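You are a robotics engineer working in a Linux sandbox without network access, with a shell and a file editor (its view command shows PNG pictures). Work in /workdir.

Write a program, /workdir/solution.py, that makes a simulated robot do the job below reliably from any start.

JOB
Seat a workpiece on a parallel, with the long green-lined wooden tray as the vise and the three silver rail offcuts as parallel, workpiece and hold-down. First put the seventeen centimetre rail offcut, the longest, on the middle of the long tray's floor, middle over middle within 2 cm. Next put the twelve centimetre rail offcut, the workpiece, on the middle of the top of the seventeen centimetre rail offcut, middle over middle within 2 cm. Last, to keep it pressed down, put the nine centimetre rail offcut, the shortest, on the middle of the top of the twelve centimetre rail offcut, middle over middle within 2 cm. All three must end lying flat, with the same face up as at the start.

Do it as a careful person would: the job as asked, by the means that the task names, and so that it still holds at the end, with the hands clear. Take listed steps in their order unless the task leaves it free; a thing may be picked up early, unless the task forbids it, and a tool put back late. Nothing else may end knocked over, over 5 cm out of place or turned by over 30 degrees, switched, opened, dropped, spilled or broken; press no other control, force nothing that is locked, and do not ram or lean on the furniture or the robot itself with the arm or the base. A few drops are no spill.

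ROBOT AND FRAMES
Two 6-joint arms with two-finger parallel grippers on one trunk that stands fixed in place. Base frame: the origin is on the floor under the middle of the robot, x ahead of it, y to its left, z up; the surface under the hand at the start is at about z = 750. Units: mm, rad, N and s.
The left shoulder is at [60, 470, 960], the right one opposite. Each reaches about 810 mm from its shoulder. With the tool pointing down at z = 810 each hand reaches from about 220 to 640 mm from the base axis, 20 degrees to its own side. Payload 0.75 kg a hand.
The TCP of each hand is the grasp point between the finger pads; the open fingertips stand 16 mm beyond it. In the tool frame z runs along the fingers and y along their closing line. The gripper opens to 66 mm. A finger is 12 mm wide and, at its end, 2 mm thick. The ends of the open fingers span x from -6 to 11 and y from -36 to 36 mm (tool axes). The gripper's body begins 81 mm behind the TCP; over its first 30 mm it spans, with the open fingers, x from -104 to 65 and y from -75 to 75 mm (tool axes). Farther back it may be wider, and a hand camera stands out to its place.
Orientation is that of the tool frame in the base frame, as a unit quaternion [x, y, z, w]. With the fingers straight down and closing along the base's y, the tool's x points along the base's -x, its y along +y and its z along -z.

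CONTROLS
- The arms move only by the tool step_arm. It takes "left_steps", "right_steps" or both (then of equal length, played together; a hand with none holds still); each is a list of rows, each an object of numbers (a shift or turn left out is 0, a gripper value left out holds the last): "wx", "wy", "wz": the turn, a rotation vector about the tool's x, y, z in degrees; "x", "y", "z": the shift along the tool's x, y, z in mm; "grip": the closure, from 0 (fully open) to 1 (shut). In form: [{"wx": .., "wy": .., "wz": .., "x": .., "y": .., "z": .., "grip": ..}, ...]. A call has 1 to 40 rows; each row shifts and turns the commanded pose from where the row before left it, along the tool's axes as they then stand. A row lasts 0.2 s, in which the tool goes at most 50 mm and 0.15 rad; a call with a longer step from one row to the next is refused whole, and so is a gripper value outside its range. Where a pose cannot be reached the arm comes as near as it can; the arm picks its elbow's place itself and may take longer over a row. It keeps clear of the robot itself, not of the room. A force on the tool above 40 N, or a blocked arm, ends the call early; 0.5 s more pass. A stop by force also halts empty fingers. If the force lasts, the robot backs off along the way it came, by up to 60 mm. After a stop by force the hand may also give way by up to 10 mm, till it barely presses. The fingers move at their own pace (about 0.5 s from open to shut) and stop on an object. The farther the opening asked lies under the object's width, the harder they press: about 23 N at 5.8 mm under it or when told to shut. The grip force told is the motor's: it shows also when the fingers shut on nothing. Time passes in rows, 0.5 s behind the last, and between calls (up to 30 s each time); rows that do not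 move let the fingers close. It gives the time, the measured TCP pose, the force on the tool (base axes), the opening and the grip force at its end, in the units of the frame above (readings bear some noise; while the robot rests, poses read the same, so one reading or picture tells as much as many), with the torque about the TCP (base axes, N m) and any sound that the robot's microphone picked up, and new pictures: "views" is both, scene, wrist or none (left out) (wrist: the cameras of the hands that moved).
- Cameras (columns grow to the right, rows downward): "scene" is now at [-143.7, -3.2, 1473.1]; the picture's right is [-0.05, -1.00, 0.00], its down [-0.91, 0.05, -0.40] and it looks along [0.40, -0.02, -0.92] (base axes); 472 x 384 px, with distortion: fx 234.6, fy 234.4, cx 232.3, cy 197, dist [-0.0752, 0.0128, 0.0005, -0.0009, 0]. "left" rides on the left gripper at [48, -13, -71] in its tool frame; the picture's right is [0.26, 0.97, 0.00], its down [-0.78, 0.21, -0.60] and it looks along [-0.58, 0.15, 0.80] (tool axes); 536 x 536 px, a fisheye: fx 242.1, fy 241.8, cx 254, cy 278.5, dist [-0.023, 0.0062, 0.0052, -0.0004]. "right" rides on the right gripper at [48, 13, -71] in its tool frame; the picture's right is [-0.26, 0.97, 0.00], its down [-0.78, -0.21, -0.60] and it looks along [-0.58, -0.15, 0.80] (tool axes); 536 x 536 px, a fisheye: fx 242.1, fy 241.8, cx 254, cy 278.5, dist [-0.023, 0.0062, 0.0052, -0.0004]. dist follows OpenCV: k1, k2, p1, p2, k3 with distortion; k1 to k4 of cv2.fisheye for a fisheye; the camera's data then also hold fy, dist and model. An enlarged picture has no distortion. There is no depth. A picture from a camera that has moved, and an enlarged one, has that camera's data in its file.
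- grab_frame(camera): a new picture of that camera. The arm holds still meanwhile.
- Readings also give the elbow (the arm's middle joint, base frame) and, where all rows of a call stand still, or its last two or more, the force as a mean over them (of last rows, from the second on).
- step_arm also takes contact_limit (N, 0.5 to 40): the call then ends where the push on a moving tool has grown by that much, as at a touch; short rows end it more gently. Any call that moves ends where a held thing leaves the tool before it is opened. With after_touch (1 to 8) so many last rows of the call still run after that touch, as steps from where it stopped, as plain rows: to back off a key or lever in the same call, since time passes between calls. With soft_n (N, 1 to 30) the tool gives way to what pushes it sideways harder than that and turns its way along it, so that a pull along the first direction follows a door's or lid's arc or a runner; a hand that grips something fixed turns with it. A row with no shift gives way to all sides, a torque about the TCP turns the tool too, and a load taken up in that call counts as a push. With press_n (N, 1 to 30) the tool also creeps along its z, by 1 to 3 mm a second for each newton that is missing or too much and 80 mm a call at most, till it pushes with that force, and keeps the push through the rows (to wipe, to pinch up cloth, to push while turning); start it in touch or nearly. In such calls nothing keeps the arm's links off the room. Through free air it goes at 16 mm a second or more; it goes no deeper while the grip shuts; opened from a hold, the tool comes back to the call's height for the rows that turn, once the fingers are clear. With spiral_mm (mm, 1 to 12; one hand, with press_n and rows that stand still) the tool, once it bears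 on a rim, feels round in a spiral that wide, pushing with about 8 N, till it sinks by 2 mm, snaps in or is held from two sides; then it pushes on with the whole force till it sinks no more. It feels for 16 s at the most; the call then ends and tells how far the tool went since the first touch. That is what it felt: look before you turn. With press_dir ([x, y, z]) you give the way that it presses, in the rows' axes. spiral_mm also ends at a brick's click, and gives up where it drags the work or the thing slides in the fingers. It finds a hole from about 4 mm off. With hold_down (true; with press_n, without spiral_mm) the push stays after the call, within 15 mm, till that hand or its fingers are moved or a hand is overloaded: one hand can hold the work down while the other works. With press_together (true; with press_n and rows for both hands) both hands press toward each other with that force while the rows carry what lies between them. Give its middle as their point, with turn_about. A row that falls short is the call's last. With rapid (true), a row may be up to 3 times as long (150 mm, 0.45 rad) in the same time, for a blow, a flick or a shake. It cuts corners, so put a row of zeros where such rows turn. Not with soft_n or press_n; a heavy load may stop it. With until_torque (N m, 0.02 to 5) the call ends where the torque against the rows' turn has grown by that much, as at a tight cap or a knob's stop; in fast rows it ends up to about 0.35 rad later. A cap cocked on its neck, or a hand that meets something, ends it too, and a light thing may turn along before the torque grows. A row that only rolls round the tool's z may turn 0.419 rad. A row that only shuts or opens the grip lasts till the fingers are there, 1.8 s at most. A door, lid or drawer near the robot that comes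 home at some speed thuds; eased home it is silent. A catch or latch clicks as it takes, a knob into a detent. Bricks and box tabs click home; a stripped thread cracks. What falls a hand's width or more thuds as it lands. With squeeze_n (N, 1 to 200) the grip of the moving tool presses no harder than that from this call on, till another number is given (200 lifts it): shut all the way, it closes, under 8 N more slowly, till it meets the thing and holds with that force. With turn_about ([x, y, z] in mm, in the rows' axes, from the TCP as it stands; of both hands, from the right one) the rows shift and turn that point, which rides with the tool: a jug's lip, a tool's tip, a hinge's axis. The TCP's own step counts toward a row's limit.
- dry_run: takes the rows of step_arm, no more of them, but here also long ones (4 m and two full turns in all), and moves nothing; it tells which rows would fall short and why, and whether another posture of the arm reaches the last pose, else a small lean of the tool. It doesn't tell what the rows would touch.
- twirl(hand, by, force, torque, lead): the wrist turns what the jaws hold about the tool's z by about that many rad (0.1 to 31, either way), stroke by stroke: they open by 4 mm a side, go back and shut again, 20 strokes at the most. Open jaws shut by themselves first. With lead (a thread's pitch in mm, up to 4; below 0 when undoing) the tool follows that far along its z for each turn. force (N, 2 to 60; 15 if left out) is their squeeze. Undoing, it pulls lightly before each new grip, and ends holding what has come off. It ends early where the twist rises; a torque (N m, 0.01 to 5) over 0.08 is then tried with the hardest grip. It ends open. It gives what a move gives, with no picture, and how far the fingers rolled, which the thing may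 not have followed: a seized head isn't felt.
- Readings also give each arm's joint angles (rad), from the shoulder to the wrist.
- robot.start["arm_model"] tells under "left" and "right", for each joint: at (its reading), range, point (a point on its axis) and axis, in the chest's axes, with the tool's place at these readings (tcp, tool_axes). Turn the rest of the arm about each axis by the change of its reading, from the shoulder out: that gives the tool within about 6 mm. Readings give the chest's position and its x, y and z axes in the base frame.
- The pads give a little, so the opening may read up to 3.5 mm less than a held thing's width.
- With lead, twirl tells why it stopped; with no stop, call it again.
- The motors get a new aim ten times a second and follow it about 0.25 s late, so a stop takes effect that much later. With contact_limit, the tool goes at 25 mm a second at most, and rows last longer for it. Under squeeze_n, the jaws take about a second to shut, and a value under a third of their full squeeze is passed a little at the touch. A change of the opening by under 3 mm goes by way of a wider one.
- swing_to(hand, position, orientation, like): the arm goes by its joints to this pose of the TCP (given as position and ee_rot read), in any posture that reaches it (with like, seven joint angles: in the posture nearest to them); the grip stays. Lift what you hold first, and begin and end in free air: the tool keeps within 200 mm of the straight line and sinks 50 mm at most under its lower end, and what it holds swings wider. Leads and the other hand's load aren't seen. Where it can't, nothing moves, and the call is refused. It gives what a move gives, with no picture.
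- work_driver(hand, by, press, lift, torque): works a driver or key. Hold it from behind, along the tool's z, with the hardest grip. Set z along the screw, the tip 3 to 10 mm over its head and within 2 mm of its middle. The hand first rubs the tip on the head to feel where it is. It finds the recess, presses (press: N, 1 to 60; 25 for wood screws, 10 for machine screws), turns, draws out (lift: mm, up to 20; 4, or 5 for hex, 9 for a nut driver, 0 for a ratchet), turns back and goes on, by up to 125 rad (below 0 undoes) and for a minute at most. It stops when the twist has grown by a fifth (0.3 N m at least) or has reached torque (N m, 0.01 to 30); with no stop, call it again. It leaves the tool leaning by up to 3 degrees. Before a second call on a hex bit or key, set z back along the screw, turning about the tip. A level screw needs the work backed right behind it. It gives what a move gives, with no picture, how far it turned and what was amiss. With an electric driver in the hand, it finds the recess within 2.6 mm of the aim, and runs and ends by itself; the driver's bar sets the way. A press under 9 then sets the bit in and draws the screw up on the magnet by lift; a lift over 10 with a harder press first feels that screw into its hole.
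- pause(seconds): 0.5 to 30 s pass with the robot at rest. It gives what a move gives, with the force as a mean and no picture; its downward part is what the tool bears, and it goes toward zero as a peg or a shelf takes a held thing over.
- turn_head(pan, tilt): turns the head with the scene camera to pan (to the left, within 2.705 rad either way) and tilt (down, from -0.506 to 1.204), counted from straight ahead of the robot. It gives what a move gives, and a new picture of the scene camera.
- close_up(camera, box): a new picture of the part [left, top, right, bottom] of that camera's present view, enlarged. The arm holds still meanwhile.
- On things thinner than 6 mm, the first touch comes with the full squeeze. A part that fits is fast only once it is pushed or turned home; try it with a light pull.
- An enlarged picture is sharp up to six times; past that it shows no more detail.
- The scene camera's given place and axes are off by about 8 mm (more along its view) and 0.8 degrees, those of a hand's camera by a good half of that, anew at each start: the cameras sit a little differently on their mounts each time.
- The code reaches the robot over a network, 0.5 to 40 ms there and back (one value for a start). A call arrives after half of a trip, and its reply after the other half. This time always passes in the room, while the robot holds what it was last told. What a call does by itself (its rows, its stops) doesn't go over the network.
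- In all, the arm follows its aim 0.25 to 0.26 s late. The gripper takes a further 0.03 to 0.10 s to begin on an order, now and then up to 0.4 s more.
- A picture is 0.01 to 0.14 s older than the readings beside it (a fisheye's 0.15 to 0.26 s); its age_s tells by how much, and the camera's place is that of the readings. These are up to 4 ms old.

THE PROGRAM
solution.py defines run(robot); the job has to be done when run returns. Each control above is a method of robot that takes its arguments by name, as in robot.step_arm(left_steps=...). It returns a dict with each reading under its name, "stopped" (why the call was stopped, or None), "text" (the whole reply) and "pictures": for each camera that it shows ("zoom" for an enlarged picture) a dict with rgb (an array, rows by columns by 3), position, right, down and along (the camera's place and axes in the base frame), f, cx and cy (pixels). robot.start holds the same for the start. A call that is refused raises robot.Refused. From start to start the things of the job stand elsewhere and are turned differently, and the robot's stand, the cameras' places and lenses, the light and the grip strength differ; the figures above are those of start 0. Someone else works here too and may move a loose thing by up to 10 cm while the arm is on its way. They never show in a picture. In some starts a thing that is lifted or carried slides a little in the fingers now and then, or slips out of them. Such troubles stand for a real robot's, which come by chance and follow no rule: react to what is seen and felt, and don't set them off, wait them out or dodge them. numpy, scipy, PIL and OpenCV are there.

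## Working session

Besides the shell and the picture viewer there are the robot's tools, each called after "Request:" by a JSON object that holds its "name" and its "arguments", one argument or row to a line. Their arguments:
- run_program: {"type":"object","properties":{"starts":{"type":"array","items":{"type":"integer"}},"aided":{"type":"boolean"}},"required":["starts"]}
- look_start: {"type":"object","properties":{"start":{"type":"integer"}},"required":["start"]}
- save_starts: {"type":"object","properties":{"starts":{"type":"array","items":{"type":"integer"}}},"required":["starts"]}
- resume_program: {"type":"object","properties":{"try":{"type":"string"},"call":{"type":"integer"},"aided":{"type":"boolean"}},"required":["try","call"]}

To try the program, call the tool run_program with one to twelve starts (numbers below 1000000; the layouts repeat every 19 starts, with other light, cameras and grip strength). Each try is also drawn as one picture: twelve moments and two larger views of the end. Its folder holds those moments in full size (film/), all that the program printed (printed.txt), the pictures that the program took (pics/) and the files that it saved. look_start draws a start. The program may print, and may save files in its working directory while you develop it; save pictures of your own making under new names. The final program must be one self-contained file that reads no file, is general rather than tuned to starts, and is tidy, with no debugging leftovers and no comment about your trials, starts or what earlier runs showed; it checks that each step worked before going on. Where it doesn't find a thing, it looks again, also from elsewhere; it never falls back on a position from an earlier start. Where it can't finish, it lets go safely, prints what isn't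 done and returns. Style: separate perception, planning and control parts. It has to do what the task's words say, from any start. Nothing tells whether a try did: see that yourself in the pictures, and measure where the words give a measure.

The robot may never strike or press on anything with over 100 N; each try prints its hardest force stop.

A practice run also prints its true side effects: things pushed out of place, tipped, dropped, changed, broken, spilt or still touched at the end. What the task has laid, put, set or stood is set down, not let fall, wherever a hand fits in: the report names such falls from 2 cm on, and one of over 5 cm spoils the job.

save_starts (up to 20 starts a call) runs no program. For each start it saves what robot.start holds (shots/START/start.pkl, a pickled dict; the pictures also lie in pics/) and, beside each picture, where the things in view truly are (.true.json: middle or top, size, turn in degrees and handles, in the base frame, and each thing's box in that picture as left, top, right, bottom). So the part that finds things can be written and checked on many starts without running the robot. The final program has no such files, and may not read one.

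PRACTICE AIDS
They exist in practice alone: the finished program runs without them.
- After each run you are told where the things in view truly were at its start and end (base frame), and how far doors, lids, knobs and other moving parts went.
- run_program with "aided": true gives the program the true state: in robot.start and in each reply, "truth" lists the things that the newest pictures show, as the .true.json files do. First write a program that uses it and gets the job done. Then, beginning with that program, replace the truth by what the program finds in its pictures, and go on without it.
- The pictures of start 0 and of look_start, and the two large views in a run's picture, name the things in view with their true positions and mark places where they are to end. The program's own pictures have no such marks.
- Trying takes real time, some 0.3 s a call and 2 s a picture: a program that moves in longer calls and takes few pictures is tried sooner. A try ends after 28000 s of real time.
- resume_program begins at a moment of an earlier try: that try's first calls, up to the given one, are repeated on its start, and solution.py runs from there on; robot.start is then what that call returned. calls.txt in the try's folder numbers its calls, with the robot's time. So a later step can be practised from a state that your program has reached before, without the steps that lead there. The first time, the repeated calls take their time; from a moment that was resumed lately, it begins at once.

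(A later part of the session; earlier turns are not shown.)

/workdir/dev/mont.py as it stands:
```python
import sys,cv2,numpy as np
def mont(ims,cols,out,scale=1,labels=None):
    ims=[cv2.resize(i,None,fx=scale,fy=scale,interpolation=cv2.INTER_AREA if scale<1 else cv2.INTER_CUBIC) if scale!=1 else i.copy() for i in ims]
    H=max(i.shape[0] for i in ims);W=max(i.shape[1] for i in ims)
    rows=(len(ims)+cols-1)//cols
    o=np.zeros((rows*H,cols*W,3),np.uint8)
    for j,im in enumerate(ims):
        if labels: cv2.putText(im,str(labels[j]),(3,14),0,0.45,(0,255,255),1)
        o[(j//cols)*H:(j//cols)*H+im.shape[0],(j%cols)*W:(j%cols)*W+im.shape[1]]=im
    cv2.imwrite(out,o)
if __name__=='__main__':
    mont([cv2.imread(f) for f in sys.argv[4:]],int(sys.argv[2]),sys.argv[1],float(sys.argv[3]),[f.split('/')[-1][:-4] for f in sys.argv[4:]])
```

```bash
cd /workdir/dev; cat p3_ctrl.py; cat harness.py
```

```text
# ------------------------------------------------------------------------------ control

APPROACH_WIDTH = 40.0               # the opening with which the fingers go down beside a rail
RELEASE_WIDTH = 54.0
SAFE_Z = 885.0                      # the hand travels at or above this height
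STILL = [{}] * 3                    # rows in which the arm comes to rest
FAST, STEADY, SLOW = (40.0, 0.14), (20.0, 0.09), (8.0, 0.04)    # mm and rad in a row
PARK = (300.0, 400.0, 1030.0)       # for the left hand; out of the head camera's way
HEAD_TILES = ((410, 0), (410, -320), (410, 320))
LOOKOUTS = ((270, 0), (340, -270), (340, 270), (460, 0), (490, -270), (490, 270))
MOST_ROUNDS = 6


class Friction:
    """How far each joint's aim must lead it: an offset, and a drag in the way it moves."""

    def __init__(self):
        self.values = np.array([(0, 3), (-20, 18), (8, 8), (0, 2), (0, 2), (0, 2)]) / 1000
        doubt = np.array([(3, 3), (12, 10), (8, 6), (5, 3), (5, 3), (5, 3)]) / 1000
        self.doubt = np.array([np.diag(row ** 2) for row in doubt])

    def aims(self, joints, aim, path):
        """The aims that lead the joints along the path, and the way that each moved last."""
        reached, aim, way, aims = joints.copy(), aim.copy(), np.zeros(len(joints)), []
        for waypoint in path:
            moving = np.abs(waypoint - reached) > 0.0012
            way[moving] = np.sign(waypoint - reached)[moving]
            reached[moving] = waypoint[moving]
            aim[moving] = (waypoint + self.values[:, 0] + way * self.values[:, 1])[moving]
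            aims.append(aim.copy())
        return aims, way

    def learn(self, lead, way, travel):
        """A Kalman step with the lead that was left after a free move of this much travel."""
        for joint in np.flatnonzero(way):
            doubt = self.doubt[joint] + np.diag((np.array([0.02, 0.004]) * (travel + 0.04)) ** 2)
            seen = np.array([1, way[joint]])
            gain = doubt @ seen / (seen @ doubt @ seen + 0.001 ** 2)
            self.values[joint] += gain * (lead[joint] - seen @ self.values[joint])
            self.values[joint, 1] = max(self.values[joint, 1], 0)
            self.doubt[joint] = doubt - np.outer(gain, seen @ doubt)


class Arm:
    """One soft arm. Its poses are those of the fingers, corrected by what its camera saw."""

    def __init__(self, robot, side):
        self.robot, self.side = robot, side
        start = robot.start
        turn = Rotation.from_matrix(np.array(start["chest axes"]).T).as_rotvec()
        self.chain = Chain(start["arm_model"][side], make_pose(start["chest position"], turn))
        self.friction = Friction()
        self.mount, self.tilt, self.rise = np.eye(4), np.eye(4), 0.0
        self.calibrated = False
        self.held = None            # the pose of a gripped rail, in the hand's frame
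        self._note(start)
        self.aim = self.joints
        self.parked = False

    def _note(self, reply):
        turn = Rotation.from_quat(reply[f"{self.side}_ee_rot"]).as_rotvec()
        self.reading = make_pose(reply[f"{self.side}_position"], turn)
        self.width = reply[f"{self.side}_width"]
        told = np.array(reply[f"{self.side}_joint angles"])[self.chain.live]
        solved = self.chain.solve(self.reading, told)
        self.joints = told if solved is None else solved

    @property
    def tool(self):
        pose = self.tilt @ self.reading
        pose[:3, 3] = self.reading[:3, 3] + (0, 0, self.rise)
        return pose

    @property
    def hand(self):
        return self.tool @ self.mount

    def posture(self, hand, seed=None, room=0.03):
        """The joint angles that put the hand there, or None."""
        tool = hand @ inverse(self.mount)
        reading = self.tilt.T @ tool
        reading[:3, 3] = tool[:3, 3] - (0, 0, self.rise)
        joints = self.chain.solve(reading, self.chain.rest if seed is None else seed)
        return joints if self.chain.allows(joints, room) else None

    def _postures(self, hands):
        postures = [self.joints]
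        for hand in hands:
            postures.append(self.posture(hand, postures[-1]))
            if postures[-1] is None:
                raise Trouble(f"the {self.side} arm does not reach {np.round(hand[:3, 3])}")
        return postures[1:]

    def _rows(self, aims, step, turn_step):
        poses = [self.chain.pose(self.aim)]
        for aim in aims:
            poses += straight_path(poses[-1], self.chain.pose(aim), step, turn_step)
        rows = []
        for before, after in zip(poses, poses[1:]):
            change = inverse(before) @ after
            values = [*change[:3, 3], *np.degrees(turn_between(np.eye(4), change))]
            rows.append(dict(zip(("x", "y", "z", "wx", "wy", "wz"), map(float, values))))
        return rows

    def _play(self, rows, views="none"):
        for first in range(0, len(rows), 40):
            reply = self.robot.step_arm(views=views, **{f"{self.side}_steps": rows[first:first + 40]})
            self._note(reply)
            if reply["stopped"]:
                self.aim = self.joints
                raise Trouble(f"the {self.side} arm was stopped: {reply['stopped']}")
        return reply

    def _follow(self, path, free=True):
        before = self.joints
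        aims, way = self.friction.aims(before, self.aim, path)
        rows, self.aim, self.parked = self._rows(aims, 48, 0.145), aims[-1], False
        self._play(rows + STILL)
        if free:
            self.friction.learn(self.aim - self.joints, way, np.abs(self.joints - before)[1:3].max())

    def miss(self, hand):
        return np.linalg.norm(self.hand[:3, 3] - hand[:3, 3])

    def move(self, hand, pace, tolerance=3.0):
        """Moves the hand straight to this pose and corrects what the soft joints leave."""
        for _ in range(3):
            self._follow(self._postures(straight_path(self.hand, hand, *pace)))
            if self.miss(hand) < tolerance:
                return
        if self.miss(hand) > tolerance + 4:
            raise Trouble(f"the {self.side} hand stays {self.miss(hand):.0f} mm short")

    def withdraw(self, z=SAFE_Z):
        if self.hand[2, 3] < z - 15:
            self.move(raised(self.hand, z - self.hand[2, 3]), STEADY, 25)

    def _swing(self, hand, step, turn_step):
        goal = self.posture(hand)
        if goal is None:
            raise Trouble(f"the {self.side} arm does not reach {np.round(hand[:3, 3])}")
        count = 1 + int(max(self.miss(hand) / step, np.abs(goal - self.joints).max() / turn_step))
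        return np.linspace(self.joints, goal, count + 1)[1:]

    def travel(self, hand):
        """Takes the empty hand up and over to a high pose, by its joints."""
        self.withdraw()
        self._follow(self._swing(hand, 35, 0.1))

    def park(self):
        """Takes the hand out of the way. An absolute move, so the aim is known exactly again."""
        if self.parked:
            return
        self.withdraw(SAFE_Z + 25)
        pose = make_pose(np.array(PARK) * (1, np.sign(self.chain.shoulder[1]), 1)) @ DOWN
        self.aim, like = self.chain.solve(pose, self.chain.rest), np.zeros(7)
        like[self.chain.live] = self.aim
        self._note(self.robot.swing_to(hand=self.side, position=pose[:3, 3].tolist(),
                                       orientation=[0, 1, 0, 0], like=like.tolist()))
        self.jaws(APPROACH_WIDTH)
        self.parked = True

    def keeps_clear(self, route):
        """Whether the robot lets the hand take this route, and go a little nearer and lower."""
        path = list(self._swing(route[0], 400, 1.0))
        for hand in route[1:]:
            path.append(self.posture(make_pose((-3, 0, -4)) @ hand, path[-1]))
            if path[-1] is None:
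                return False
        reply = self.robot.dry_run(**{f"{self.side}_steps": self._rows(path, 1000, 2)})
        return "fall short" not in reply["text"]

    def jaws(self, width):
        if abs(width - self.width) > 2:
            self._play([{"grip": 1 - width / JAW_MAX}, {}])

    def touch_down(self, hand):
        """Lowers the hand through this pose in small steps, till what it holds is borne."""
        for height in np.arange(4, -15, -2.0):
            goal = raised(hand, height)
            self._follow(self._postures(straight_path(self.hand, goal, 4, 0.02)), free=False)
            if self.hand[2, 3] - goal[2, 3] > 2.5 and height <= 0:
                return
        raise Trouble("nothing bears the rail where it should rest")

    def look(self):
        """A view from the hand's camera, with the fingers masked."""
        view = View(self._play([{}], views="wrist")["pictures"][self.side])
        view.pose = self.tool @ inverse(self.reading) @ view.pose
        if not self.calibrated:
            fingers = see_fingers(view, self.tool, self.width)
            if fingers is not None:
                self.mount, self.calibrated = inverse(self.tool) @ fingers, True
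        hide_fingers(view, self.hand, self.width)
        return view

    def true_up(self, view, tray):
        """Corrects the hand and its view so that the tray, as seen, stands level at its height."""
        to_tool = inverse(self.tool)
        self.tilt = make_pose(turn=turn_between(tray, levelled(tray))) @ self.tilt
        self.rise += FLOOR_Z - (self.tool @ to_tool @ tray)[2, 3]
        view.pose = self.tool @ to_tool @ view.pose
        return levelled(self.tool @ to_tool @ tray)


class Job:
    """What is known of the bench, and the steps that build the stack."""

    def __init__(self, robot):
        self.robot = robot
        self.arms = [Arm(robot, "left"), Arm(robot, "right")]
        self.tray = None
        self.stack = []             # the seated rails' poses in the tray's frame, bottom first
        self.loose = {}             # the other rails' poses, by length
        self.spots = []             # free places on the table, in the tray's frame
        self.carried = None         # the length of the rail that was gripped last

    @property
    def length(self):
        """The length of the rail that is due."""
        return LENGTHS[len(self.stack)]

    def seat(self, level):
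        """Where the rail of this level belongs, in the tray's frame."""
        return raised(self.stack[level - 1], SIDE) if level else make_pose((0, 0, HALF))

    def tops(self):
        """The heights at which the top of the rail that is due may lie."""
        return [TABLE_Z + SIDE + 2] + [FLOOR_Z + SIDE * (n + 2) for n in range(len(self.stack))]

    # -- finding things

    def survey(self):
        """Finds the tray and the loose rails with the head, and what is missing with the hands."""
        for arm in self.arms:
            arm.park()
        self.tray, self.loose, self.spots = None, {}, []
        whole = View(self.robot.turn_head(pan=0.0, tilt=0.95)["pictures"]["scene"])
        views = []
        for x, y in HEAD_TILES:
            corners = whole.project(grid((x - 240, x + 240), (y - 240, y + 240), [TABLE_Z]))
            corners = np.clip(corners, 0, whole.light.shape[::-1])
            box = [int(value) for value in (*corners.min(axis=0), *corners.max(axis=0))]
            views.append(View(self.robot.close_up(camera="scene", box=box)["pictures"]["zoom"]))
            self.scan(views[-1], (x, y), 260, self.tops()[:1])
        if self.tray is not None:
            self.spots = [spot for spot in spots_around_tray() if any(
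                is_bare(view, raised(self.tray @ spot, -HALF), self.length / 2 + 12, SPOT_GAP - 12)
                for view in views)]
        for point in LOOKOUTS:
            if self.tray is not None and self.length in self.loose:
                return
            arm = min(self.arms, key=lambda arm: np.linalg.norm(arm.chain.shoulder[:2] - point))
            arm.travel(vantage(arm.chain.shoulder, point, 960))
            self.scan(arm.look(), point, 200, self.tops())
            arm.park()
        if self.tray is None or self.length not in self.loose:
            raise Trouble("cannot find the " + ("tray" if self.tray is None else "rail"))

    def scan(self, view, middle, reach, tops):
        if self.tray is None:
            self.tray = find_tray(view, middle, reach, (10, (4 if view.fisheye else 0.3) * DEG))
        missing = [length for length in LENGTHS[len(self.stack):] if length not in self.loose]
        for length, pose in find_rails(view, middle, reach, tops, missing).items():
            self.loose[length] = at_height(pose, TABLE_Z + HALF)

    def see_tray(self, arm, view):
        """Finds the tray in a hand's view, and corrects the hand by it."""
        slack = (8, 3 * DEG)
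        tray = fit_tray(view, self.tray, slack, (10, 6, 3, 2))
        if tray is None:
            tray = find_tray(view, self.tray[:2, 3], 240, slack)
        if tray is None:
            self.tray = None
            raise Trouble("the tray is not where it was")
        self.tray = aligned(arm.true_up(view, tray), self.tray)

    def see_held(self, arm, view):
        """Measures how the rail sits in the fingers, and masks it in the view."""
        rail = track_rail(view, arm.hand @ arm.held, self.carried, HELD_PLAY)
        if rail is None:
            raise Trouble("the rail does not sit in the fingers as it should")
        arm.held = inverse(arm.hand) @ rail
        hide_rail(view, rail, self.carried)

    def see_loose(self, view, middle):
        """Finds the rail that is due around middle, wherever it rests."""
        rail = find_rails(view, middle, 170, self.tops(), [self.length]).get(self.length)
        if rail is None:
            raise Trouble("the rail is not where it was")
        return resting(rail)

    # -- the steps

    def choose_plan(self):
        """Plans the way of the rail that is due: to its seat, or to a spot for the other arm."""
        for arm in self.arms:
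            arm.park()
        start, goal = self.loose[self.length], self.tray @ self.seat(len(self.stack))
        start = at_height(start, max(start[2, 3], TABLE_Z + HALF))
        plan = plan_transfer(self.arms, start, goal, 25 * DEG, self.is_clear)
        if plan is not None:
            return plan, None
        self.survey()
        spots = [self.tray @ spot for spot in self.spots]
        plan = plan_relay(self.arms, start, spots, goal, 25 * DEG, self.is_clear)
        if plan is None:
            raise Trouble("no arm can take the rail to its seat")
        return plan, inverse(self.tray) @ plan.goal

    @staticmethod
    def is_clear(plan):
        return plan.arm.keeps_clear(plan.route())

    def advance(self):
        """One round of work on the rail that is due."""
        if self.tray is None or self.length not in self.loose:
            self.survey()
        plan, spot = self.choose_plan()
        arm = plan.arm
        if not arm.calibrated:
            arm.travel(vantage(arm.chain.shoulder, self.tray[:2, 3], 910))
            self.see_tray(arm, arm.look())
        self.pick(plan)
        if spot is None:
            self.put_on_stack(arm, plan.goal)
        else:
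            self.put_aside(arm, spot, plan.goal)

    def pick(self, plan):
        arm, length = plan.arm, self.length
        planned = self.loose.pop(length)
        arm.travel(plan.grasp(LOOK_HEIGHT))
        plan.start = aligned(self.see_loose(arm.look(), planned[:2, 3]), plan.start)
        if plan.strain() == np.inf or not self.is_clear(plan):
            self.loose[length] = plan.start
            raise Trouble("the rail lies so that it needs another grasp")
        for height, tolerance in ((50, 8.0), (27, 1.8)):
            for _ in range(4):
                arm.move(plan.grasp(height), STEADY, tolerance / 2)
                self.follow_rail(plan)
                if arm.miss(plan.grasp(height)) < tolerance:
                    break
        arm.move(plan.grasp(), SLOW, 2.0)
        self.follow_rail(plan)
        if arm.miss(plan.grasp()) > 4.5:
            raise Trouble("the fingers are not around the rail's middle")
        arm.jaws(0)
        if abs(arm.width - SIDE) > 4:
            raise Trouble(f"the fingers shut to {arm.width:.0f} mm, which is not the rail")
        arm.held, self.carried, self.origin = inverse(arm.hand) @ plan.start, length, plan.start
        if plan.lean:
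            arm.held = plan.held() @ make_pose((0, 0, -4))
        arm.move(raised(arm.hand, 20), SLOW, 8)
        self.bring(arm, at_height(plan.start, max(carry_height(plan.goal), plan.start[2, 3] + 25)), 5)
        self.see_held(arm, arm.look())

    def follow_rail(self, plan):
        """Looks again at the rail under the hand."""
        arm = plan.arm
        rail = track_rail(arm.look(), plan.start, self.length, LYING_PLAY)
        if rail is None:
            arm.move(plan.grasp(LOOK_HEIGHT), STEADY, 10)
            self.loose[self.length] = self.see_loose(arm.look(), plan.start[:2, 3])
            raise Trouble("the rail has moved")
        plan.start = resting(rail)

    @staticmethod
    def bring(arm, rail, tolerance, pace=STEADY):
        arm.move(rail @ inverse(arm.held), pace, tolerance)

    def put_on_stack(self, arm, facing):
        level = len(self.stack)

        def goal():
            return aligned(self.tray @ self.seat(level), facing)

        self.bring(arm, beside(goal()), 6)
        side_view = arm.look()
        self.see_held(arm, side_view)
        gap, pace = carry_height(goal()) - goal()[2, 3], STEADY
        for _ in range(6):
            self.bring(arm, raised(goal(), gap), 1.2, pace)
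            self.look_while_holding(arm)
            off = misalignment(arm.hand @ arm.held, goal())
            if off < 1.5 and gap < CARRY_GAP + 1:
                break
            if off < 10:
                gap, pace = 11.0, SLOW
        if off > 4:
            raise Trouble("the rail does not come to rest over its seat")
        if level:
            self.confirm_support(side_view)
        self.set_down(arm, goal())
        view = arm.look()
        self.see_tray(arm, view)
        self.check_seat(view)

    def look_while_holding(self, arm):
        view = arm.look()
        self.see_held(arm, view)
        self.see_tray(arm, view)

    def confirm_support(self, view):
        """Makes sure that the top rail of the stack still lies where it was put."""
        length, known = LENGTHS[len(self.stack) - 1], self.tray @ self.stack[-1]
        rail = track_rail(view, known, length, LYING_PLAY)
        if rail is None or not is_seated(rail, known):
            self.stack.pop()
            raise Trouble(f"the {length} mm rail has left its seat")

    def check_seat(self, view):
        """Counts the rail that is due as part of the stack, if the view shows it seated."""
        seat = self.seat(len(self.stack))
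        rail = track_rail(view, self.tray @ seat, self.length, LYING_PLAY)
        if rail is None or not is_seated(rail, self.tray @ seat):
            raise Trouble(f"the {self.length} mm rail is not on its seat")
        self.stack.append(at_height(inverse(self.tray) @ rail, seat[2, 3]))

    def put_aside(self, arm, spot, facing):
        goal = aligned(self.tray @ spot, facing)
        self.bring(arm, at_height(goal, (arm.hand @ arm.held)[2, 3]), 5)
        self.look_while_holding(arm)
        goal = aligned(self.tray @ spot, facing)
        self.bring(arm, raised(goal, 12), 1.5)
        self.set_down(arm, goal, APPROACH_WIDTH)
        self.loose[self.carried] = goal

    @staticmethod
    def set_down(arm, rail, width=RELEASE_WIDTH):
        arm.touch_down(rail @ inverse(arm.held))
        arm.jaws(width)
        arm.held = None
        arm.move(raised(arm.hand, 30), SLOW, 10)
        arm.move(raised(arm.hand, 40), STEADY, 10)

    def let_go(self):
        for arm in self.arms:
            if arm.held is not None and arm.width > SIDE - 6:
                now = arm.hand @ arm.held
                self.bring(arm, at_height(now, now[2, 3] + 15), 6)
                self.bring(arm, at_height(self.origin, now[2, 3] + 15), 3)
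                self.bring(arm, raised(self.origin, 12), 2)
                self.set_down(arm, self.origin, APPROACH_WIDTH)
            arm.held = None
            arm.jaws(APPROACH_WIDTH)


def run(robot):
    job = Job(robot)
    for _ in range(MOST_ROUNDS):
        if len(job.stack) == len(LENGTHS):
            break
        try:
            job.advance()
        except Trouble as trouble:
            print(f"Setback: {trouble}.")
            job.let_go()
    for arm in job.arms:
        arm.park()
    print(job.stack)


# ---- dev harness (not part of the final program)
import pickle, time, traceback, sys
np.set_printoptions(precision=1, suppress=True, linewidth=200)
_LOG = []; _T = {}; _TXT = open("trace.txt", "w")
def _p(*a): print(*a, file=_TXT, flush=True)
class _Spy:
    def __init__(self, robot):
        self._r = robot; self.start = robot.start; self.Refused = robot.Refused; self.n = 0; self.t = 0
    def __getattr__(self, name):
        def call(**k):
            r = getattr(self._r, name)(**k); self.n += 1; self.t = r.get("t", self.t)
            for t in r.get("truth", []):
                if "centre" in t: _T[t["name"].split()[0]] = t
            if r.get("stopped"): _p("   STOPPED", name, r["stopped"])
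            if name == "dry_run": _p("   dry", r["text"][:150].replace("\n", " "))
            return r
        return call
_NM = {170: "seventeen", 120: "twelve", 90: "nine"}
def _f(P): return "None" if P is None else f"{P[:3,3]} h{np.degrees(heading_of(P)):.1f} p{np.degrees(np.arcsin(P[2,0])):.1f}"
def _tr(n):
    t = _T.get(n); return f"true {t['centre']} {t.get('yaw')}" if t else ""
def _wrap(owner, name, after):
    f = owner[name] if isinstance(owner, dict) else getattr(owner, name)
    def g(*a, **k):
        r = f(*a, **k); after(r, *a, **k); return r
    if isinstance(owner, dict): owner[name] = g
    else: setattr(owner, name, g)
_G = globals(); _S = {}
_vi = View.__init__
def _vinit(self, picture):
    _vi(self, picture); self.picture = picture; self.no = len(_LOG); _LOG.append(dict(picture=picture, uses=[]))
View.__init__ = _vinit
def _use(view, kind, **k): _LOG[view.no]["uses"].append(dict(kind=kind, pose=view.pose.copy(), clear=np.packbits(view.clear > 0), truth=dict(_T), **k))
_wrap(_G, "fit_rail", lambda r, *a, **k: _S.__setitem__("fit", r))
def _sup():
    f = _S["fit"]; return " ".join(f"{k[0:2]}{f.support[k]:.2f}/{f.shown[k]:.1f}" for k in ("side", "slot", "front", "back"))
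def _a_track(r, view, guess, length, play):
    _use(view, "track", guess=guess, length=length, held=play is HELD_PLAY, result=r, fit=_S["fit"].pose)
    _p(f"  #{view.no} track{'H' if play is HELD_PLAY else 'L'} {length}", _f(r), "d", None if r is None else (inverse(guess) @ r)[:3, 3], _sup(), _tr(_NM[length]))
_wrap(_G, "track_rail", _a_track)
def _a_find(r, view, middle, reach, tops, lengths):
    _use(view, "find", middle=middle, reach=reach, tops=tops, lengths=lengths, result=r)
    _p(f"  #{view.no} find", lengths, "; ".join(f"{l} {_f(p)} {_tr(_NM[l])}" for l, p in r.items()))
_wrap(_G, "find_rails", _a_find)
def _a_tray(r, view, guess, *a):
    _use(view, "tray", guess=guess, result=r)
    if r is None or not view.fisheye: _p(f"  #{view.no} tray", _f(r), _tr("capture"))
_wrap(_G, "fit_tray", _a_tray)
_wrap(Arm, "true_up", lambda r, arm, view, tray: _p(f"  #{view.no} tray", _f(r), "tilt", np.degrees(turn_between(np.eye(4), arm.tilt))[:2], f"rise {arm.rise:.1f}", _tr("capture")))
_wrap(_G, "see_fingers", lambda r, view, tool, w: _p(f"  #{view.no} fingers", None if r is None else (inverse(tool) @ r)[:3, 3]))
def _a_follow(r, arm, path, free=True):
    _p(f"   c{arm.robot.n} t{arm.robot.t:.0f} {arm.side[0]} at", arm.hand[:3, 3], "err", arm.reading[:3, 3] - arm.chain.pose(path[-1])[:3, 3], "dq", np.round((arm.joints - path[-1]) * 1000).astype(int), "fr", np.round(arm.friction.values[1:3].ravel() * 1000).astype(int), f"w{arm.width}", "" if free else "feel")
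_wrap(Arm, "_follow", _a_follow)
_FR = []
_ff = Arm._follow
def _follow2(arm, path, free=True):
    b, a0 = arm.joints.copy(), arm.aim.copy(); _, way = arm.friction.aims(b, arm.aim, path); _ff(arm, path, free)
    _FR.append(dict(side=arm.side, before=b, aim0=a0, path=np.array(path), way=way, aim=arm.aim.copy(), q=arm.joints.copy(), free=free, held=arm.held is not None, n=arm.robot.n))
Arm._follow = _follow2
_wrap(Arm, "jaws", lambda r, arm, w: _p(f"   c{arm.robot.n} {arm.side[0]} jaws {w} -> {arm.width} at", arm.hand[:3, 3]))
_wrap(Job, "see_held", lambda r, job, arm, view: _p("     held", _f(arm.held @ DOWN)))
def _a_plan(r, job):
    p = r[0] if isinstance(r, tuple) else r
    s = f"PLAN {job.length} {p.arm.side} pitch {np.degrees(p.pitch):.0f} lean {np.degrees(p.lean):.0f} {_f(p.start)} -> {_f(p.goal)} spots {len(job.spots)}"
    _p(s); _S.setdefault("plans", []).append(f"{job.length}{p.arm.side[0]}{np.degrees(p.pitch):.0f}" + (f"L{np.degrees(p.lean):.0f}" if p.lean else ""))
_wrap(Job, "choose_plan", _a_plan)
_print = print
def print(*a, **k):
    if "file" not in k: _print("PRINT", *a, file=_TXT, flush=True)
    _print(*a, **k)
_run = run
def run(robot):
    spy = _Spy(robot); t0 = time.time()
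    try: _run(spy)
    except Exception: _print(traceback.format_exc()[-1500:]); _p(traceback.format_exc())
    _print(" ".join(_S.get("plans", [])), f"calls {spy.n} pics {len(_LOG)} t {spy.t:.0f} real {time.time()-t0:.0f}")
    pickle.dump(_LOG, open("log.pkl", "wb")); pickle.dump(_FR, open("fr.pkl", "wb"))
```

```bash
cd /workdir; ls runs; cat runs/009_start0/trace.txt | cut -c1-190 | head -150
```

```text
002_start0
003_start0
004_start0
005_start1
005_start10
005_start2
005_start3
005_start4
005_start5
005_start6
005_start7
005_start8
005_start9
006_start4
007_start0
008_start0
009_start0
009_start4
010_start0
   c2 l jaws 40.0 -> 40.4 at [ 301.3  399.3 1024.6]
   c4 r jaws 40.0 -> 40.1 at [ 300.3 -399.3 1024.2]
  #1 tray [360.5 -58.8 749.1] h94.0 p0.0 true [373.0, -53.0, 758.0] 3.0
  #1 find [170, 120, 90] 170 [234.7  75.8 754.6] h90.7 p-0.0 true [246.0, 83.0, 763.0] 0.0
  #2 find [120, 90] 120 [ 276.7 -272.9  758.3] h0.7 p-0.1 true [285.0, -267.0, 763.0] -90.0
  #3 find [90] 90 [316.5 334.3 755.3] h0.3 p-0.1 true [333.0, 343.0, 763.0] -90.0
   dry every row is in reach
PLAN 170 right pitch 0 lean 0 [234.7  75.8 762.5] h90.7 p0.0 -> [360.5 -58.8 761.6] h94.0 p0.0 spots 7
   c10 t14 r at [357.3 -60.1 904.3] err [-3.2 -1.3 -5.7] dq [ 2  3 15  4 -6  5] fr [-22  18  -6  10] w40.1 
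  #4 fingers [-2.1 -0.2  4.9]
  #4 tray [370.4 -54.  755. ] h92.1 p0.0 tilt [-2.1 -2.2] rise 2.3 true [373.0, -53.0, 758.0] 3.0
   c12 t18 r at [235.4  77.9 889.6] err [ 0.7 -0.9 -1.4] dq [-1  1  3 -2 -1  0] fr [-23  18  -9  10] w40.1 
  #5 find [170] 170 [242.6  80.3 763.9] h89.5 p-0.5 true [246.0, 83.0, 763.0] 0.0
   dry every row is in reach
   c15 t21 r at [244.2  79.4 818.1] err [ 1.6 -3.8 -4.3] dq [-5 10 -6 -1 16 -8] fr [-32  17  -6  12] w40.1 
   c16 t22 r at [243.9  81.  816.8] err [ 1.3 -2.2 -5.6] dq [-3  9  1 -1  1  2] fr [-36  22  -6  12] w40.1 
   c17 t23 r at [242.3  84.2 821.9] err [-0.3  0.9 -0.5] dq [ 1 -1  3  1 -7 -9] fr [-36  22  -6  12] w40.1 
  #6 trackL 170 [244.4  81.7 763.8] h89.2 p0.3 d [ 1.5 -1.8 -0.1] si1.00/1.0 sl1.00/1.0 fr1.00/1.0 ba1.00/1.0 true [246.0, 83.0, 763.0] 0.0
   c19 t26 r at [245.3  89.2 804.7] err [0.8 4.4 5.4] dq [ 1 -5 -8  0 -7 -1] fr [-33  23  -1   9] w40.1 
   c20 t27 r at [243.7  80.5 795.3] err [-0.8 -4.1 -4. ] dq [ 0  5  4 -3 12  4] fr [-35  22  -3   8] w40.1 
   c21 t28 r at [245.9  86.7 800. ] err [1.4 2.  0.7] dq [-1  1 -5  1 -6  3] fr [-36  22  -1   7] w40.1 
  #7 trackL 170 [245.   82.4 764.3] h89.0 p-0.1 d [ 0.7 -0.6  0.5] si0.91/1.0 sl1.00/1.0 fr1.00/1.0 ba1.00/1.0 true [246.0, 83.0, 763.0] 0.0
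   c23 t31 r at [246.7  86.6 801. ] err [1.6 1.2 1.2] dq [-2  0 -4  0 -3 -2] fr [-36  22   1   7] w40.1 
   c24 t32 r at [244.2  81.9 795.6] err [-0.9 -3.4 -4.2] dq [ 0  4  7 -3  6  2] fr [-36  22  -2   6] w40.1 
   c25 t33 r at [245.5  91.1 807.2] err [0.3 5.6 7.4] dq [  4   3 -31  -3  11   2] fr [-38  23  18   2] w40.1 
PRINT Setback: the right hand stays 9 mm short.
   c25 l jaws 40.0 -> 40.4 at [ 301.3  399.3 1024.6]
   c25 r jaws 40.0 -> 40.1 at [245.5  91.1 807.2]
   c26 t36 r at [243.5  88.2 903.8] err [-1.9 -2.8 -6.2] dq [ -1 -21  62   7 -31  -3] fr [-18  24 -39   5] w40.1 
   c27 r jaws 40.0 -> 40.1 at [ 303.  -398.8 1022.2]
  #9 tray [360.6 -58.8 749. ] h94.0 p-0.0 true [373.0, -53.0, 758.0] 3.0
  #9 find [170, 120, 90] 170 [234.7  75.8 754.7] h90.7 p-0.0 true [246.0, 83.0, 763.0] 0.0
  #10 find [120, 90] 120 [ 276.7 -272.9  758.3] h0.7 p-0.1 true [285.0, -267.0, 763.0] -90.0
  #11 find [90] 90 [316.5 334.3 755.3] h0.3 p-0.1 true [333.0, 343.0, 763.0] -90.0
   dry every row is in reach
PLAN 170 right pitch 0 lean 0 [234.7  75.8 762.5] h90.7 p0.0 -> [360.5 -58.8 761.5] h94.0 p-0.0 spots 5
   c33 t47 r at [232.8  80.5 893.1] err [-1.8  1.7  2.1] dq [  3  11 -29   2  21   1] fr [-29  23 -12   4] w40.1 
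  #12 find [170] 170 [242.1  80.6 763.8] h89.6 p-0.5 true [246.0, 83.0, 763.0] 0.0
   dry every row is in reach
   c36 t50 r at [244.4  86.5 822.3] err [2.2 2.9 0. ] dq [ -1   8 -16  -2  -3   2] fr [-36  23  -3  11] w40.1 
  #13 trackL 170 [244.2  81.7 763.8] h89.2 p0.1 d [ 1.2 -2.1  0. ] si0.98/1.0 sl1.00/1.0 fr1.00/1.0 ba1.00/1.0 true [246.0, 83.0, 763.0] 0.0
   c38 t53 r at [243.8  83.3 798.1] err [-0.4 -1.4 -1.2] dq [ 1 -3 10 -4 -3  0] fr [-34  23  -9  10] w40.1 
   c39 t54 r at [245.4  86.5 801.8] err [1.2 1.8 2.5] dq [ -2   6 -20   4  12  -5] fr [-38  23   2   3] w40.1 
   c40 t56 r at [245.3  84.9 801.6] err [1.1 0.2 2.3] dq [-2 -6  4  1 -3 -4] fr [-35  20  -1   2] w40.1 
  #14 trackL 170 [245.   82.1 764. ] h89.0 p-0.0 d [ 0.4 -0.7  0.2] si0.91/1.0 sl1.00/1.0 fr1.00/1.0 ba1.00/1.0 true [246.0, 83.0, 763.0] 0.0
   c42 t58 r at [245.3  84.9 799.4] err [ 0.3 -0.2 -0.1] dq [  0 -11  21  -1 -20   2] fr [-30  23 -12   7] w40.1 
  #15 trackL 170 [244.9  82.2 763.8] h89.1 p0.0 d [ 0.1  0.  -0.3] si0.91/1.0 sl1.00/1.0 fr1.00/1.0 ba1.00/1.0 true [246.0, 83.0, 763.0] 0.0
   c44 t61 r at [246.   88.4 776.8] err [1.  3.1 4.5] dq [ 1 -6 -4 -2 -6  0] fr [-26  24  -9   6] w40.1 
   c45 t62 r at [243.4  82.3 768.7] err [-1.6 -2.8 -3.6] dq [ 1  8 -4 -2 13  2] fr [-31  23  -7   7] w39.6 
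   c46 t63 r at [243.8  83.1 770.3] err [-1.2 -2.  -2. ] dq [0 1 4 1 4 0] fr [-32  24 -10   7] w40.1 
  #16 trackL 170 [245.6  82.5 764.5] h89.0 p0.1 d [ 0.3 -0.6  0.7] si0.92/1.0 sl0.99/1.0 fr1.00/1.0 ba1.00/0.8 true [246.0, 83.0, 763.0] 0.0
   c48 r jaws 0 -> 25.2 at [244.1  84.3 771.6]
   c49 t67 r at [244.7  84.2 790.9] err [ 0.6 -0.1 -0.7] dq [ 0  3 -3 -2  1 -1] fr [-33  24  -8   6] w25.2 
   c50 t69 r at [244.1  84.4 811.5] err [ 0.   0.1 -0.1] dq [-1 -4  8  3 -8  4] fr [-31  24 -13   7] w25.2 
  #17 trackH 170 [244.3  83.2 805.1] h88.7 p0.5 d [0.4 1.3 0.2] si0.90/0.6 sl0.99/1.0 fr1.00/0.8 ba1.00/0.6 true [245.0, 84.0, 804.0] -1.0
     held [ 1.3 -0.3  6.9] h0.1 p0.5
   c52 t72 r at [310.2 -61.4 816.1] err [-0.1 -0.6  4.7] dq [  0 -12   4  -2   4  -5] fr [-19  23 -17   7] w25.2 
  #18 trackH 170 [311.  -62.7 808.6] h94.2 p0.2 d [ 0.1 -0.4 -0.7] si0.84/0.6 sl1.00/1.0 fr1.00/0.9 ba1.00/0.8 true [312.0, -62.0, 809.0] 6.0
     held [ 1.1 -0.7  7.6] h0.2 p0.5
   c54 t75 r at [360.8 -57.1 807.7] err [ 1.1  0.6 -4.4] dq [  0  14 -11  -4   2   5] fr [-29  19 -10   3] w25.2 
   c55 t76 r at [360.8 -56.3 810.9] err [ 1.1  1.3 -1.2] dq [ 0  7 -8  0  1  3] fr [-32  22  -6   7] w25.2 
   c56 t78 r at [359.9 -57.9 812.2] err [ 0.2 -0.3  0.1] dq [-1 -1  2  0 -1 -3] fr [-31  21  -6   6] w25.2 
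  #19 trackH 170 [360.4 -59.3 804.8] h94.1 p-0.0 d [-0.2  0.2  0.1] si0.88/0.6 sl1.00/1.0 fr1.00/0.9 ba1.00/0.6 true [361.0, -59.0, 805.0] 6.0
     held [ 1.3 -0.4  7.5] h0.2 p0.5
  #19 tray [372.2 -52.8 755. ] h91.3 p0.0 tilt [-2.  -2.8] rise 1.1 true [373.0, -53.0, 758.0] 3.0
   c58 t80 r at [372.7 -52.1 819.4] err [ 0.9 -0.6  1.4] dq [-2 -1 -3 -1  6 -3] fr [-31  22  -4   6] w25.2 
   c59 t82 r at [371.5 -52.6 815.7] err [-0.3 -1.1 -2.3] dq [-1  1  7  0 -7  1] fr [-31  22  -8   4] w25.2 
   c60 t83 r at [372.5 -50.4 818.5] err [0.7 1.  0.5] dq [  0   4 -10   1   7  -4] fr [-31  22  -2   2] w25.2 
  #20 trackH 170 [373.2 -51.9 810.7] h91.5 p0.3 d [-0.4 -0.2 -0.3] si0.86/0.6 sl1.00/1.0 fr1.00/0.9 ba1.00/0.6 true [374.0, -52.0, 813.0] 3.0
     held [ 1.6 -0.7  7.8] h0.2 p0.8
  #20 tray [373.  -52.1 755. ] h91.5 p0.0 tilt [-2.2 -3.3] rise 0.9 true [373.0, -53.0, 758.0] 3.0
   c62 t86 r at [370.2 -50.4 784.6] err [-2.1 -0.  -1.7] dq [ 3  1  5  1 -2 -2] fr [-31  22  -6   2] w25.2 
   c63 t87 r at [371.1 -51.4 784.1] err [-1.2 -1.  -2.2] dq [ 1  1  7 -1 -4  3] fr [-31  22  -9   3] w25.2 
   c64 t89 r at [372.1 -50.4 784.9] err [-0.2 -0.  -1.4] dq [ 0  1  2  1 -5  2] fr [-31  22 -11   3] w25.2 
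  #21 trackH 170 [372.5 -51.6 777.9] h91.3 p-0.6 d [0.4 0.3 0.7] si0.94/0.6 sl1.00/1.0 fr1.00/0.9 ba1.00/0.6 true [373.0, -52.0, 779.0] 3.0
     held [ 1.2 -0.3  7.1] h0.2 p0.1
  #21 tray [372.6 -52.6 755. ] h91.3 p0.0 tilt [-2.2 -3.2] rise 1.0 true [373.0, -53.0, 758.0] 3.0
   c66 t91 r at [372.1 -50.1 781.1] err [-0.1  1.3  2.5] dq [ 2 -1 -7 -1  8 -1] fr [-31  22 -11   3] w25.2 feel
   c67 t93 r at [372.4 -50.2 778.2] err [0.2 1.2 1.6] dq [ 1  1 -8 -1  7 -2] fr [-31  22 -11   3] w25.2 feel
   c68 t94 r at [372.2 -50.3 776.2] err [0.  1.1 1.6] dq [ 1  1 -8  1  9  2] fr [-31  22 -11   3] w25.2 feel
   c69 t95 r at [372.4 -50.9 774.8] err [0.2 0.5 2.2] dq [ 0 -1 -6  1  9  3] fr [-31  22 -11   3] w25.2 feel
   c70 t97 r at [372.2 -50.9 774.1] err [-0.   0.5  3.5] dq [ 1 -4 -6 -1 11  5] fr [-31  22 -11   3] w25.2 feel
   c71 r jaws 54.0 -> 53.8 at [372.5 -50.3 773.6]
   c72 t100 r at [373.8 -48.8 808.1] err [1.3 1.5 4.5] dq [-1 -6 -5  1  3 -1] fr [-27  20  -7   3] w53.8 
   c73 t102 r at [373.8 -49.3 849. ] err [ 0.  -0.6  0.9] dq [-1 -4  5  2 -2 -8] fr [-24  20 -10   3] w53.8 
  #22 tray [372.4 -51.8 755. ] h91.6 p0.0 tilt [-2. -3.] rise 0.9 true [373.0, -53.0, 758.0] 3.0
  #22 trackL 170 [372.2 -51.6 766.9] h91.4 p0.2 d [ 0.2  0.1 -0.6] si1.00/1.0 sl0.89/1.0 fr1.00/1.0 ba1.00/1.0 true [373.0, -52.0, 768.0] 3.0
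   c75 t104 r at [374.9 -48.5 908.2] err [ 1.   0.7 -1.8] dq [-1  8 -7  0  2  5] fr [-30  20  -4   3] w53.8 
   c77 r jaws 40.0 -> 39.8 at [ 303.3 -399.8 1020.3]
   dry every row is in reach
PLAN 120 right pitch 0 lean 0 [ 276.7 -272.9  762.5] h0.7 p0.0 -> [372.2 -51.6 792.5] h91.4 p0.0 spots 5
   c79 t110 r at [ 279.1 -273.3  896. ] err [-0.6 -0.5  5. ] dq [  4 -18   1  -7   7   6] fr [-14  22  -5   3] w39.8 
  #23 find [120] 120 [ 286.5 -266.3  760.6] h-2.3 p0.2 true [285.0, -267.0, 763.0] -90.0
   dry every row is in reach
   c82 t113 r at [ 289.4 -266.4  817.4] err [-0.1  0.  -1.7] dq [ 2  5  1 -4 -5  8] fr [-19  22  -6   3] w39.8 
  #24 trackL 120 [ 286.8 -267.8  759.4] h-2.8 p1.7 d [ 0.3 -1.5 -1.2] si1.00/1.0 sl1.00/1.0 fr1.00/1.0 ba1.00/1.0 true [285.0, -267.0, 763.0] -90.0
   c84 t116 r at [ 290.4 -268.   795.8] err [ 0.6 -0.   0.8] dq [-3 -2 -1  4  1 -7] fr [-17  22  -5   3] w39.8 
   c85 t117 r at [ 289.7 -268.4  793.7] err [-0.1 -0.4 -1.3] dq [-2  5 -1  4  0 -6] fr [-20  21  -5   3] w39.8 
   c86 t118 r at [ 289.8 -266.3  798.3] err [0.  1.7 3.3] dq [  7 -12   1  -6   0   7] fr [-14  16  -5   3] w39.8 
  #25 trackL 120 [ 286.7 -268.1  759.2] h-2.9 p2.2 d [-0.1 -0.3 -0.3] si0.98/1.0 sl1.00/1.0 fr1.00/1.0 ba1.00/1.0 true [285.0, -267.0, 763.0] -90.0
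   c88 t121 r at [ 289.5 -268.9  793.9] err [-0.2 -0.6 -0.8] dq [-3  3  0  4  1 -4] fr [-15  16  -5   3] w39.8 
   c89 t122 r at [ 290.5 -268.5  794.9] err [ 0.8 -0.2  0.2] dq [-3  0 -2  2  1 -3] fr [-15  16  -5   3] w39.8 
  #26 trackL 120 [ 286.8 -268.1  759.3] h-2.9 p2.1 d [0.1 0.1 0.1] si1.00/1.0 sl1.00/1.0 fr1.00/1.0 ba1.00/1.0 true [285.0, -267.0, 763.0] -90.0
   c91 t125 r at [ 290.6 -266.5  767.6] err [ 0.8  1.8 -0.2] dq [ 0  3 -4  8 -2 -3] fr [-17  16  -2   3] w39.8 
  #27 trackL 120 [ 286.5 -268.7  759.1] h-3.0 p2.4 d [-0.2 -0.6 -0.2] si0.93/0.9 sl0.98/1.0 fr1.00/1.0 ba1.00/1.0 true [285.0, -267.0, 763.0] -90.0
   c93 r jaws 0 -> 24.6 at [ 290.1 -266.1  767.1]
   c94 t128 r at [ 290.  -267.9  785.8] err [-0.1 -1.8 -1.3] dq [-4  1  5  1 -6 -9] fr [-18  16  -5   5] w24.6 
   c95 t130 r at [ 289.2 -267.3  816.9] err [-0.9 -1.2 -0.6] dq [-1 -1  4  0  0 -1] fr [-18  16  -8   5] w24.6 
  #28 trackH 120 [ 290.3 -267.4  807.9] h-3.3 p0.8 d [ 4.5  2.5 -1.2] si1.00/0.6 sl0.95/1.0 fr1.00/0.8 ba0.00/1.0 true [285.0, -266.0, 813.0] -90.0
     held [-1.1 -0.3  9.2] h0.4 p0.7
   c97 t136 r at [321.  -55.1 816.8] err [-1.  -1.3 -1.9] dq [ 1  1  5 -1 -2  3] fr [-19  16 -13   6] w24.6 
  #29 trackH 120 [321.6 -58.6 808.8] h91.5 p1.4 d [-4.5 -0.1  1.2] si0.97/0.6 sl0.95/1.0 fr1.00/0.9 ba1.00/1.0 true [323.0, -59.0, 810.0] 3.0
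     held [ 3.5 -0.4  8.1] h0.2 p2.3
   c99 t139 r at [370.6 -49.3 816.9] err [-1.1 -1.5 -0.5] dq [  0  -7  16   0 -10   0] fr [-12  16 -28   6] w24.6 
   c100 t140 r at [372.1 -47.1 817.5] err [0.4 0.7 0.1] dq [  1   6 -12  -2  10   0] fr [-17  16 -19   6] w24.6 
  #30 trackH 120 [372.1 -50.5 810.8] h91.0 p-1.3 d [0.5 0.6 1.2] si0.78/0.6 sl0.95/1.0 fr1.00/0.8 ba1.00/1.0 true [374.0, -51.0, 812.0] 3.0
     held [3.  0.2 6.9] h0.6 p1.3
  #30 tray [372.  -52.4 755. ] h91.5 p0.0 tilt [-2.2 -3.3] rise 1.0 true [373.0, -53.0, 758.0] 3.0
  #29 trackL 170 [373.  -54.3 764.4] h90.5 p-1.4 d [-2.2 -1.1 -3.1] si1.00/0.5 sl1.00/0.5 fr0.00/0.0 ba1.00/1.0 true [373.0, -52.0, 768.0] 3.0
   c102 t143 r at [373.7 -47.7 803.4] err [1.7 1.3 0.1] dq [ -1   6 -13   0   5   0] fr [-17  16 -19   6] w24.6 feel
   c103 t144 r at [373.1 -48.7 800.7] err [ 1.1  0.3 -0.6] dq [-1  2 -2  0 -3 -1] fr [-17  16 -19   6] w24.6 feel
   c104 t146 r at [371.9 -47.7 799.3] err [-0.1  1.2  0. ] dq [ 3  0  0 -3 -5  4] fr [-17  16 -19   6] w24.6 feel
   c105 t147 r at [371.8 -48.1 799.1] err [-0.2  0.8  1.8] dq [ 2  0 -6 -2  8  2] fr [-17  16 -19   6] w24.6 feel
   c106 t148 r at [372.4 -47.6 799. ] err [0.4 1.4 3.7] dq [ 2 -3 -7 -3  8  5] fr [-17  16 -19   6] w24.6 feel
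   c107 r jaws 54.0 -> 53.9 at [372.3 -48.1 794.1]
   c108 t151 r at [374.3 -48.7 819.5] err [ 2.  -0.5 -4.6] dq [ -3  16 -13  -1   6   3] fr [-25  23 -10   5] w53.9 
   c109 t153 r at [375.2 -48.5 859.1] err [ 0.9  0.2 -0.4] dq [-2  2 -1  2 -2 -2] fr [-26  23  -9   5] w53.9 
  #31 tray [372.9 -51.9 755. ] h91.8 p0.0 tilt [-2.  -3.4] rise 0.8 true [373.0, -53.0, 758.0] 3.0
  #31 trackL 120 [372.1 -49.9 796.4] h92.4 p6.0 d [1.8 0.6 3.9] si0.76/1.0 sl0.97/1.0 fr0.38/1.0 ba1.00/1.0 true [373.0, -52.0, 793.0] 3.0
PRINT Setback: the 120 mm rail is not on its seat.
   c110 l jaws 40.0 -> 40.4 at [ 301.3  399.3 1024.6]
   c111 r jaws 40.0 -> 39.6 at [375.5 -48.1 859.7]
   c112 t156 r at [375.5 -48.5 909.7] err [ 0.  -0.3 -0.3] dq [-1  3 -4  0  5 -2] fr [-28  23  -6   5] w39.6 
   c113 r jaws 40.0 -> 39.6 at [ 303.9 -398.8 1020.3]
  #33 tray [360.4 -58.7 749.4] h94.0 p-0.0 true [373.0, -53.0, 758.0] 3.0
  #33 find [120, 90] 120 [365.4 -57.5 782.2] h94.0 p-0.0 true [373.0, -52.0, 793.0] 3.0
  #34 find [90] 
  #35 find [90] 90 [316.5 334.3 755.4] h0.3 p-0.1 true [333.0, 343.0, 763.0] -90.0
   dry every row is in reach
PLAN 120 right pitch 0 lean 0 [365.4 -57.5 762.5] h94.0 p0.0 -> [360.1 -58.5 786.9] h93.7 p-0.0 spots 16
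   c119 t168 r at [366.1 -54.8 889.1] err [ 0.8 -0.3 -1.9] dq [ 0  2  2 -4 -5 10] fr [-30  23  -8   5] w39.6 
  #36 find [120] 120 [372.6 -50.1 795.1] h92.4 p4.3 true [373.0, -52.0, 793.0] 3.0
   dry every row is in reach
   c122 t172 r at [372.4 -49.3 854.6] err [-0.1 -2.2  1. ] dq [-2 -7  9 -2 -1 -9] fr [-24  24 -16   6] w39.6 
  #37 trackL 120 [372.4 -50.5 792.5] h91.8 p2.2 d [-0.4  0.2 -2.6] si1.00/1.0 sl0.88/1.0 fr0.88/1.0 ba1.00/1.0 true [373.0, -52.0, 793.0] 3.0
   c124 t174 r at [372.8 -47.4 827.8] err [ 0.5  0.1 -0.2] dq [-1  3 -5  3  4  3] fr [-27  23 -13   8] w39.6 
  #38 trackL 120 [372.7 -50.9 791.1] h91.5 p1.1 d [-0.3 -0.3 -1.4] si0.98/1.0 sl1.00/1.0 fr1.00/1.0 ba1.00/1.0 true [373.0, -52.0, 793.0] 3.0
   c126 t177 r at [373.1 -47.8 798.6] err [ 0.5  0.1 -1. ] dq [-1  3 -2  0 -1 -1] fr [-29  23 -12   8] w39.6 
  #39 trackL 120 [372.6 -50.8 791.9] h91.4 p1.2 d [0.  0.2 0.8] si0.91/0.9 sl0.98/1.0 fr1.00/1.0 ba1.00/1.0 true [373.0, -52.0, 793.0] 3.0
   c128 r jaws 0 -> 24.7 at [373.  -48.2 798.2]
```

```bash
cd /workdir; cat dev/show.py; cat dev/t6.py; cat dev/lay.py; ls runs/009_start0 runs/009_start0/pics | head -60
```

```text
import sys,time,pickle,glob
sys.path.insert(0,'/workdir/dev')
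exec(''.join(open(f'/workdir/dev/{n}.py').read() for n in('p0_head','p1_perc','p2_plan','p3_ctrl')))
from mont import mont
np.set_printoptions(precision=1,suppress=True,linewidth=200)
def load(run):
    return pickle.load(open(glob.glob(f'/workdir/runs/{run}*/log.pkl')[0],'rb'))
def view_of(e,u):
    v=View(e['picture']);v.pose=u['pose'];v.clear=np.unpackbits(u['clear'])[:v.light.size].reshape(v.light.shape).astype(np.float32);return v
def dots(im,v,edges,pose,S,col):
    for uv in v.project(carry(pose,edges.points)): cv2.circle(im,tuple(np.round((uv+.5)*S-.5).astype(int).tolist()),1,col,-1)
def picture(e,S=1.5):
    im=cv2.resize((255*(e['picture']['rgb'][...,::-1]/255)**0.7).astype(np.uint8),None,fx=S,fy=S,interpolation=cv2.INTER_CUBIC)
    for u in e['uses']:
        v=view_of(e,u);r=u['result']
        if u['kind']=='tray':
            P=u['guess'] if r is None else r
            dots(im,v,tray_edges(carry(inverse(P),v.pose[:3,3])),P,S,(0,0,255) if r is None else (0,255,255))
        elif u['kind']=='track':
            dots(im,v,rail_edges(u['length']),u['fit'],S,(0,0,255) if r is None else (255,0,0))
        else:
            for l,P in r.items(): dots(im,v,rail_edges(l),P,S,(255,0,255))
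    if e['uses']:
        c,_=cv2.findContours(cv2.resize(v.clear,None,fx=S,fy=S,interpolation=cv2.INTER_NEAREST).astype(np.uint8),cv2.RETR_LIST,cv2.CHAIN_APPROX_NONE);cv2.drawContours(im,c,-1,(0,128,0),1)
    return im
if __name__=='__main__':
    L=load(sys.argv[1]);S=float(sys.argv[2]);n=[int(a) for a in sys.argv[3:]]
    mont([picture(L[i],S) for i in n],min(len(n),max(1,int(1700/(536*S)))),'/workdir/dev/a.png',1,n)
import sys,time,pickle,json,glob
exec(''.join(open(f'dev/{n}.py').read() for n in('p0_head','p1_perc','p2_plan','p3_ctrl')))
np.set_printoptions(precision=1,suppress=True,linewidth=200)
class R: pass
for s in range(19):
    T={}
    for f in glob.glob(f'/workdir/shots/{s}/pics/*.true.json'):
        for t in json.load(open(f))['things']: T[t['name'].split()[0]]=t
    r=R();r.start=pickle.load(open(f'shots/{s}/start.pkl','rb'))
    arms=[Arm(r,'left'),Arm(r,'right')]
    tray=level_pose((*T['capture']['centre'][:2],755),(T['capture']['yaw']+90)*DEG)
    out=[]
    for lv,n in enumerate(('seventeen','twelve','nine')):
        st=level_pose((*T[n]['centre'][:2],762.5),(T[n]['yaw']+90)*DEG);goal=raised(tray,12.5+25*lv)
        t=time.time();p=plan_transfer(arms,st,goal,25*DEG,lambda p:True);tag=''
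        if p is None: p=plan_relay(arms,st,[tray@x for x in spots_around_tray()],goal,25*DEG,lambda p:True);tag='relay '+str(p.goal[:2,3] if p else None)
        out.append(f"{p.arm.side[0]} p{np.degrees(p.pitch):.0f} {np.degrees(heading_of(p.start)):.0f}>{np.degrees(heading_of(p.goal)):.0f} {tag} {time.time()-t:.1f}s" if p else 'NONE')
    print(s,' | '.join(out))
import json,pickle,numpy as np,cv2
ims=[]
for i in range(19):
    s=pickle.load(open(f'shots/{i}/start.pkl','rb'))
    th={}
    for c in ['scene','left','right']:
        for t in json.load(open(f'shots/{i}/pics/000_{c}.true.json'))['things']:
            if 'centre' in t and 'moves' not in t: th[t['name']]=t
    print(i,s['left_position'],s['right_position'],s['head pan, tilt'],s['pictures']['scene']['position'],s['pictures']['scene']['rgb'].shape,s['pictures']['scene']['f'],s['pictures']['left']['rgb'].shape,s['pictures']['left']['f'], s['chest position'])
    for n,t in th.items():
        print('    ',n[:22].ljust(22),t['centre'],t.get('size'),t.get('yaw'))
    ims.append(s['pictures']['scene']['rgb'])
H=max(i.shape[0] for i in ims);W=max(i.shape[1] for i in ims)
for k in range(0,19,6):
    out=np.zeros((2*H,3*W,3),np.uint8)
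    for j,im in enumerate(ims[k:k+6]):
        out[(j//3)*H:(j//3)*H+im.shape[0],(j%3)*W:(j%3)*W+im.shape[1]]=im
    cv2.imwrite(f'dev/m{k//6}.png',out[...,::-1])
runs/009_start0:
calls.txt
film
film.png
fr.pkl
log.pkl
pics
printed.txt
solution.py
trace.txt

runs/009_start0/pics:
000_left.json
000_left.png
000_right.json
000_right.png
000_scene.json
000_scene.png
006_scene.json
006_scene.png
007_zoom.json
007_zoom.png
008_zoom.json
008_zoom.png
009_zoom.json
009_zoom.png
013_right.json
013_right.png
015_right.json
015_right.png
021_right.json
021_right.png
026_right.json
026_right.png
034_scene.json
034_scene.png
035_zoom.json
035_zoom.png
036_zoom.json
036_zoom.png
037_zoom.json
037_zoom.png
041_right.json
041_right.png
044_right.json
044_right.png
049_right.json
049_right.png
051_right.json
051_right.png
056_right.json
056_right.png
061_right.json
061_right.png
064_right.json
064_right.png
069_right.json
069_right.png
074_right.json
074_right.png
```

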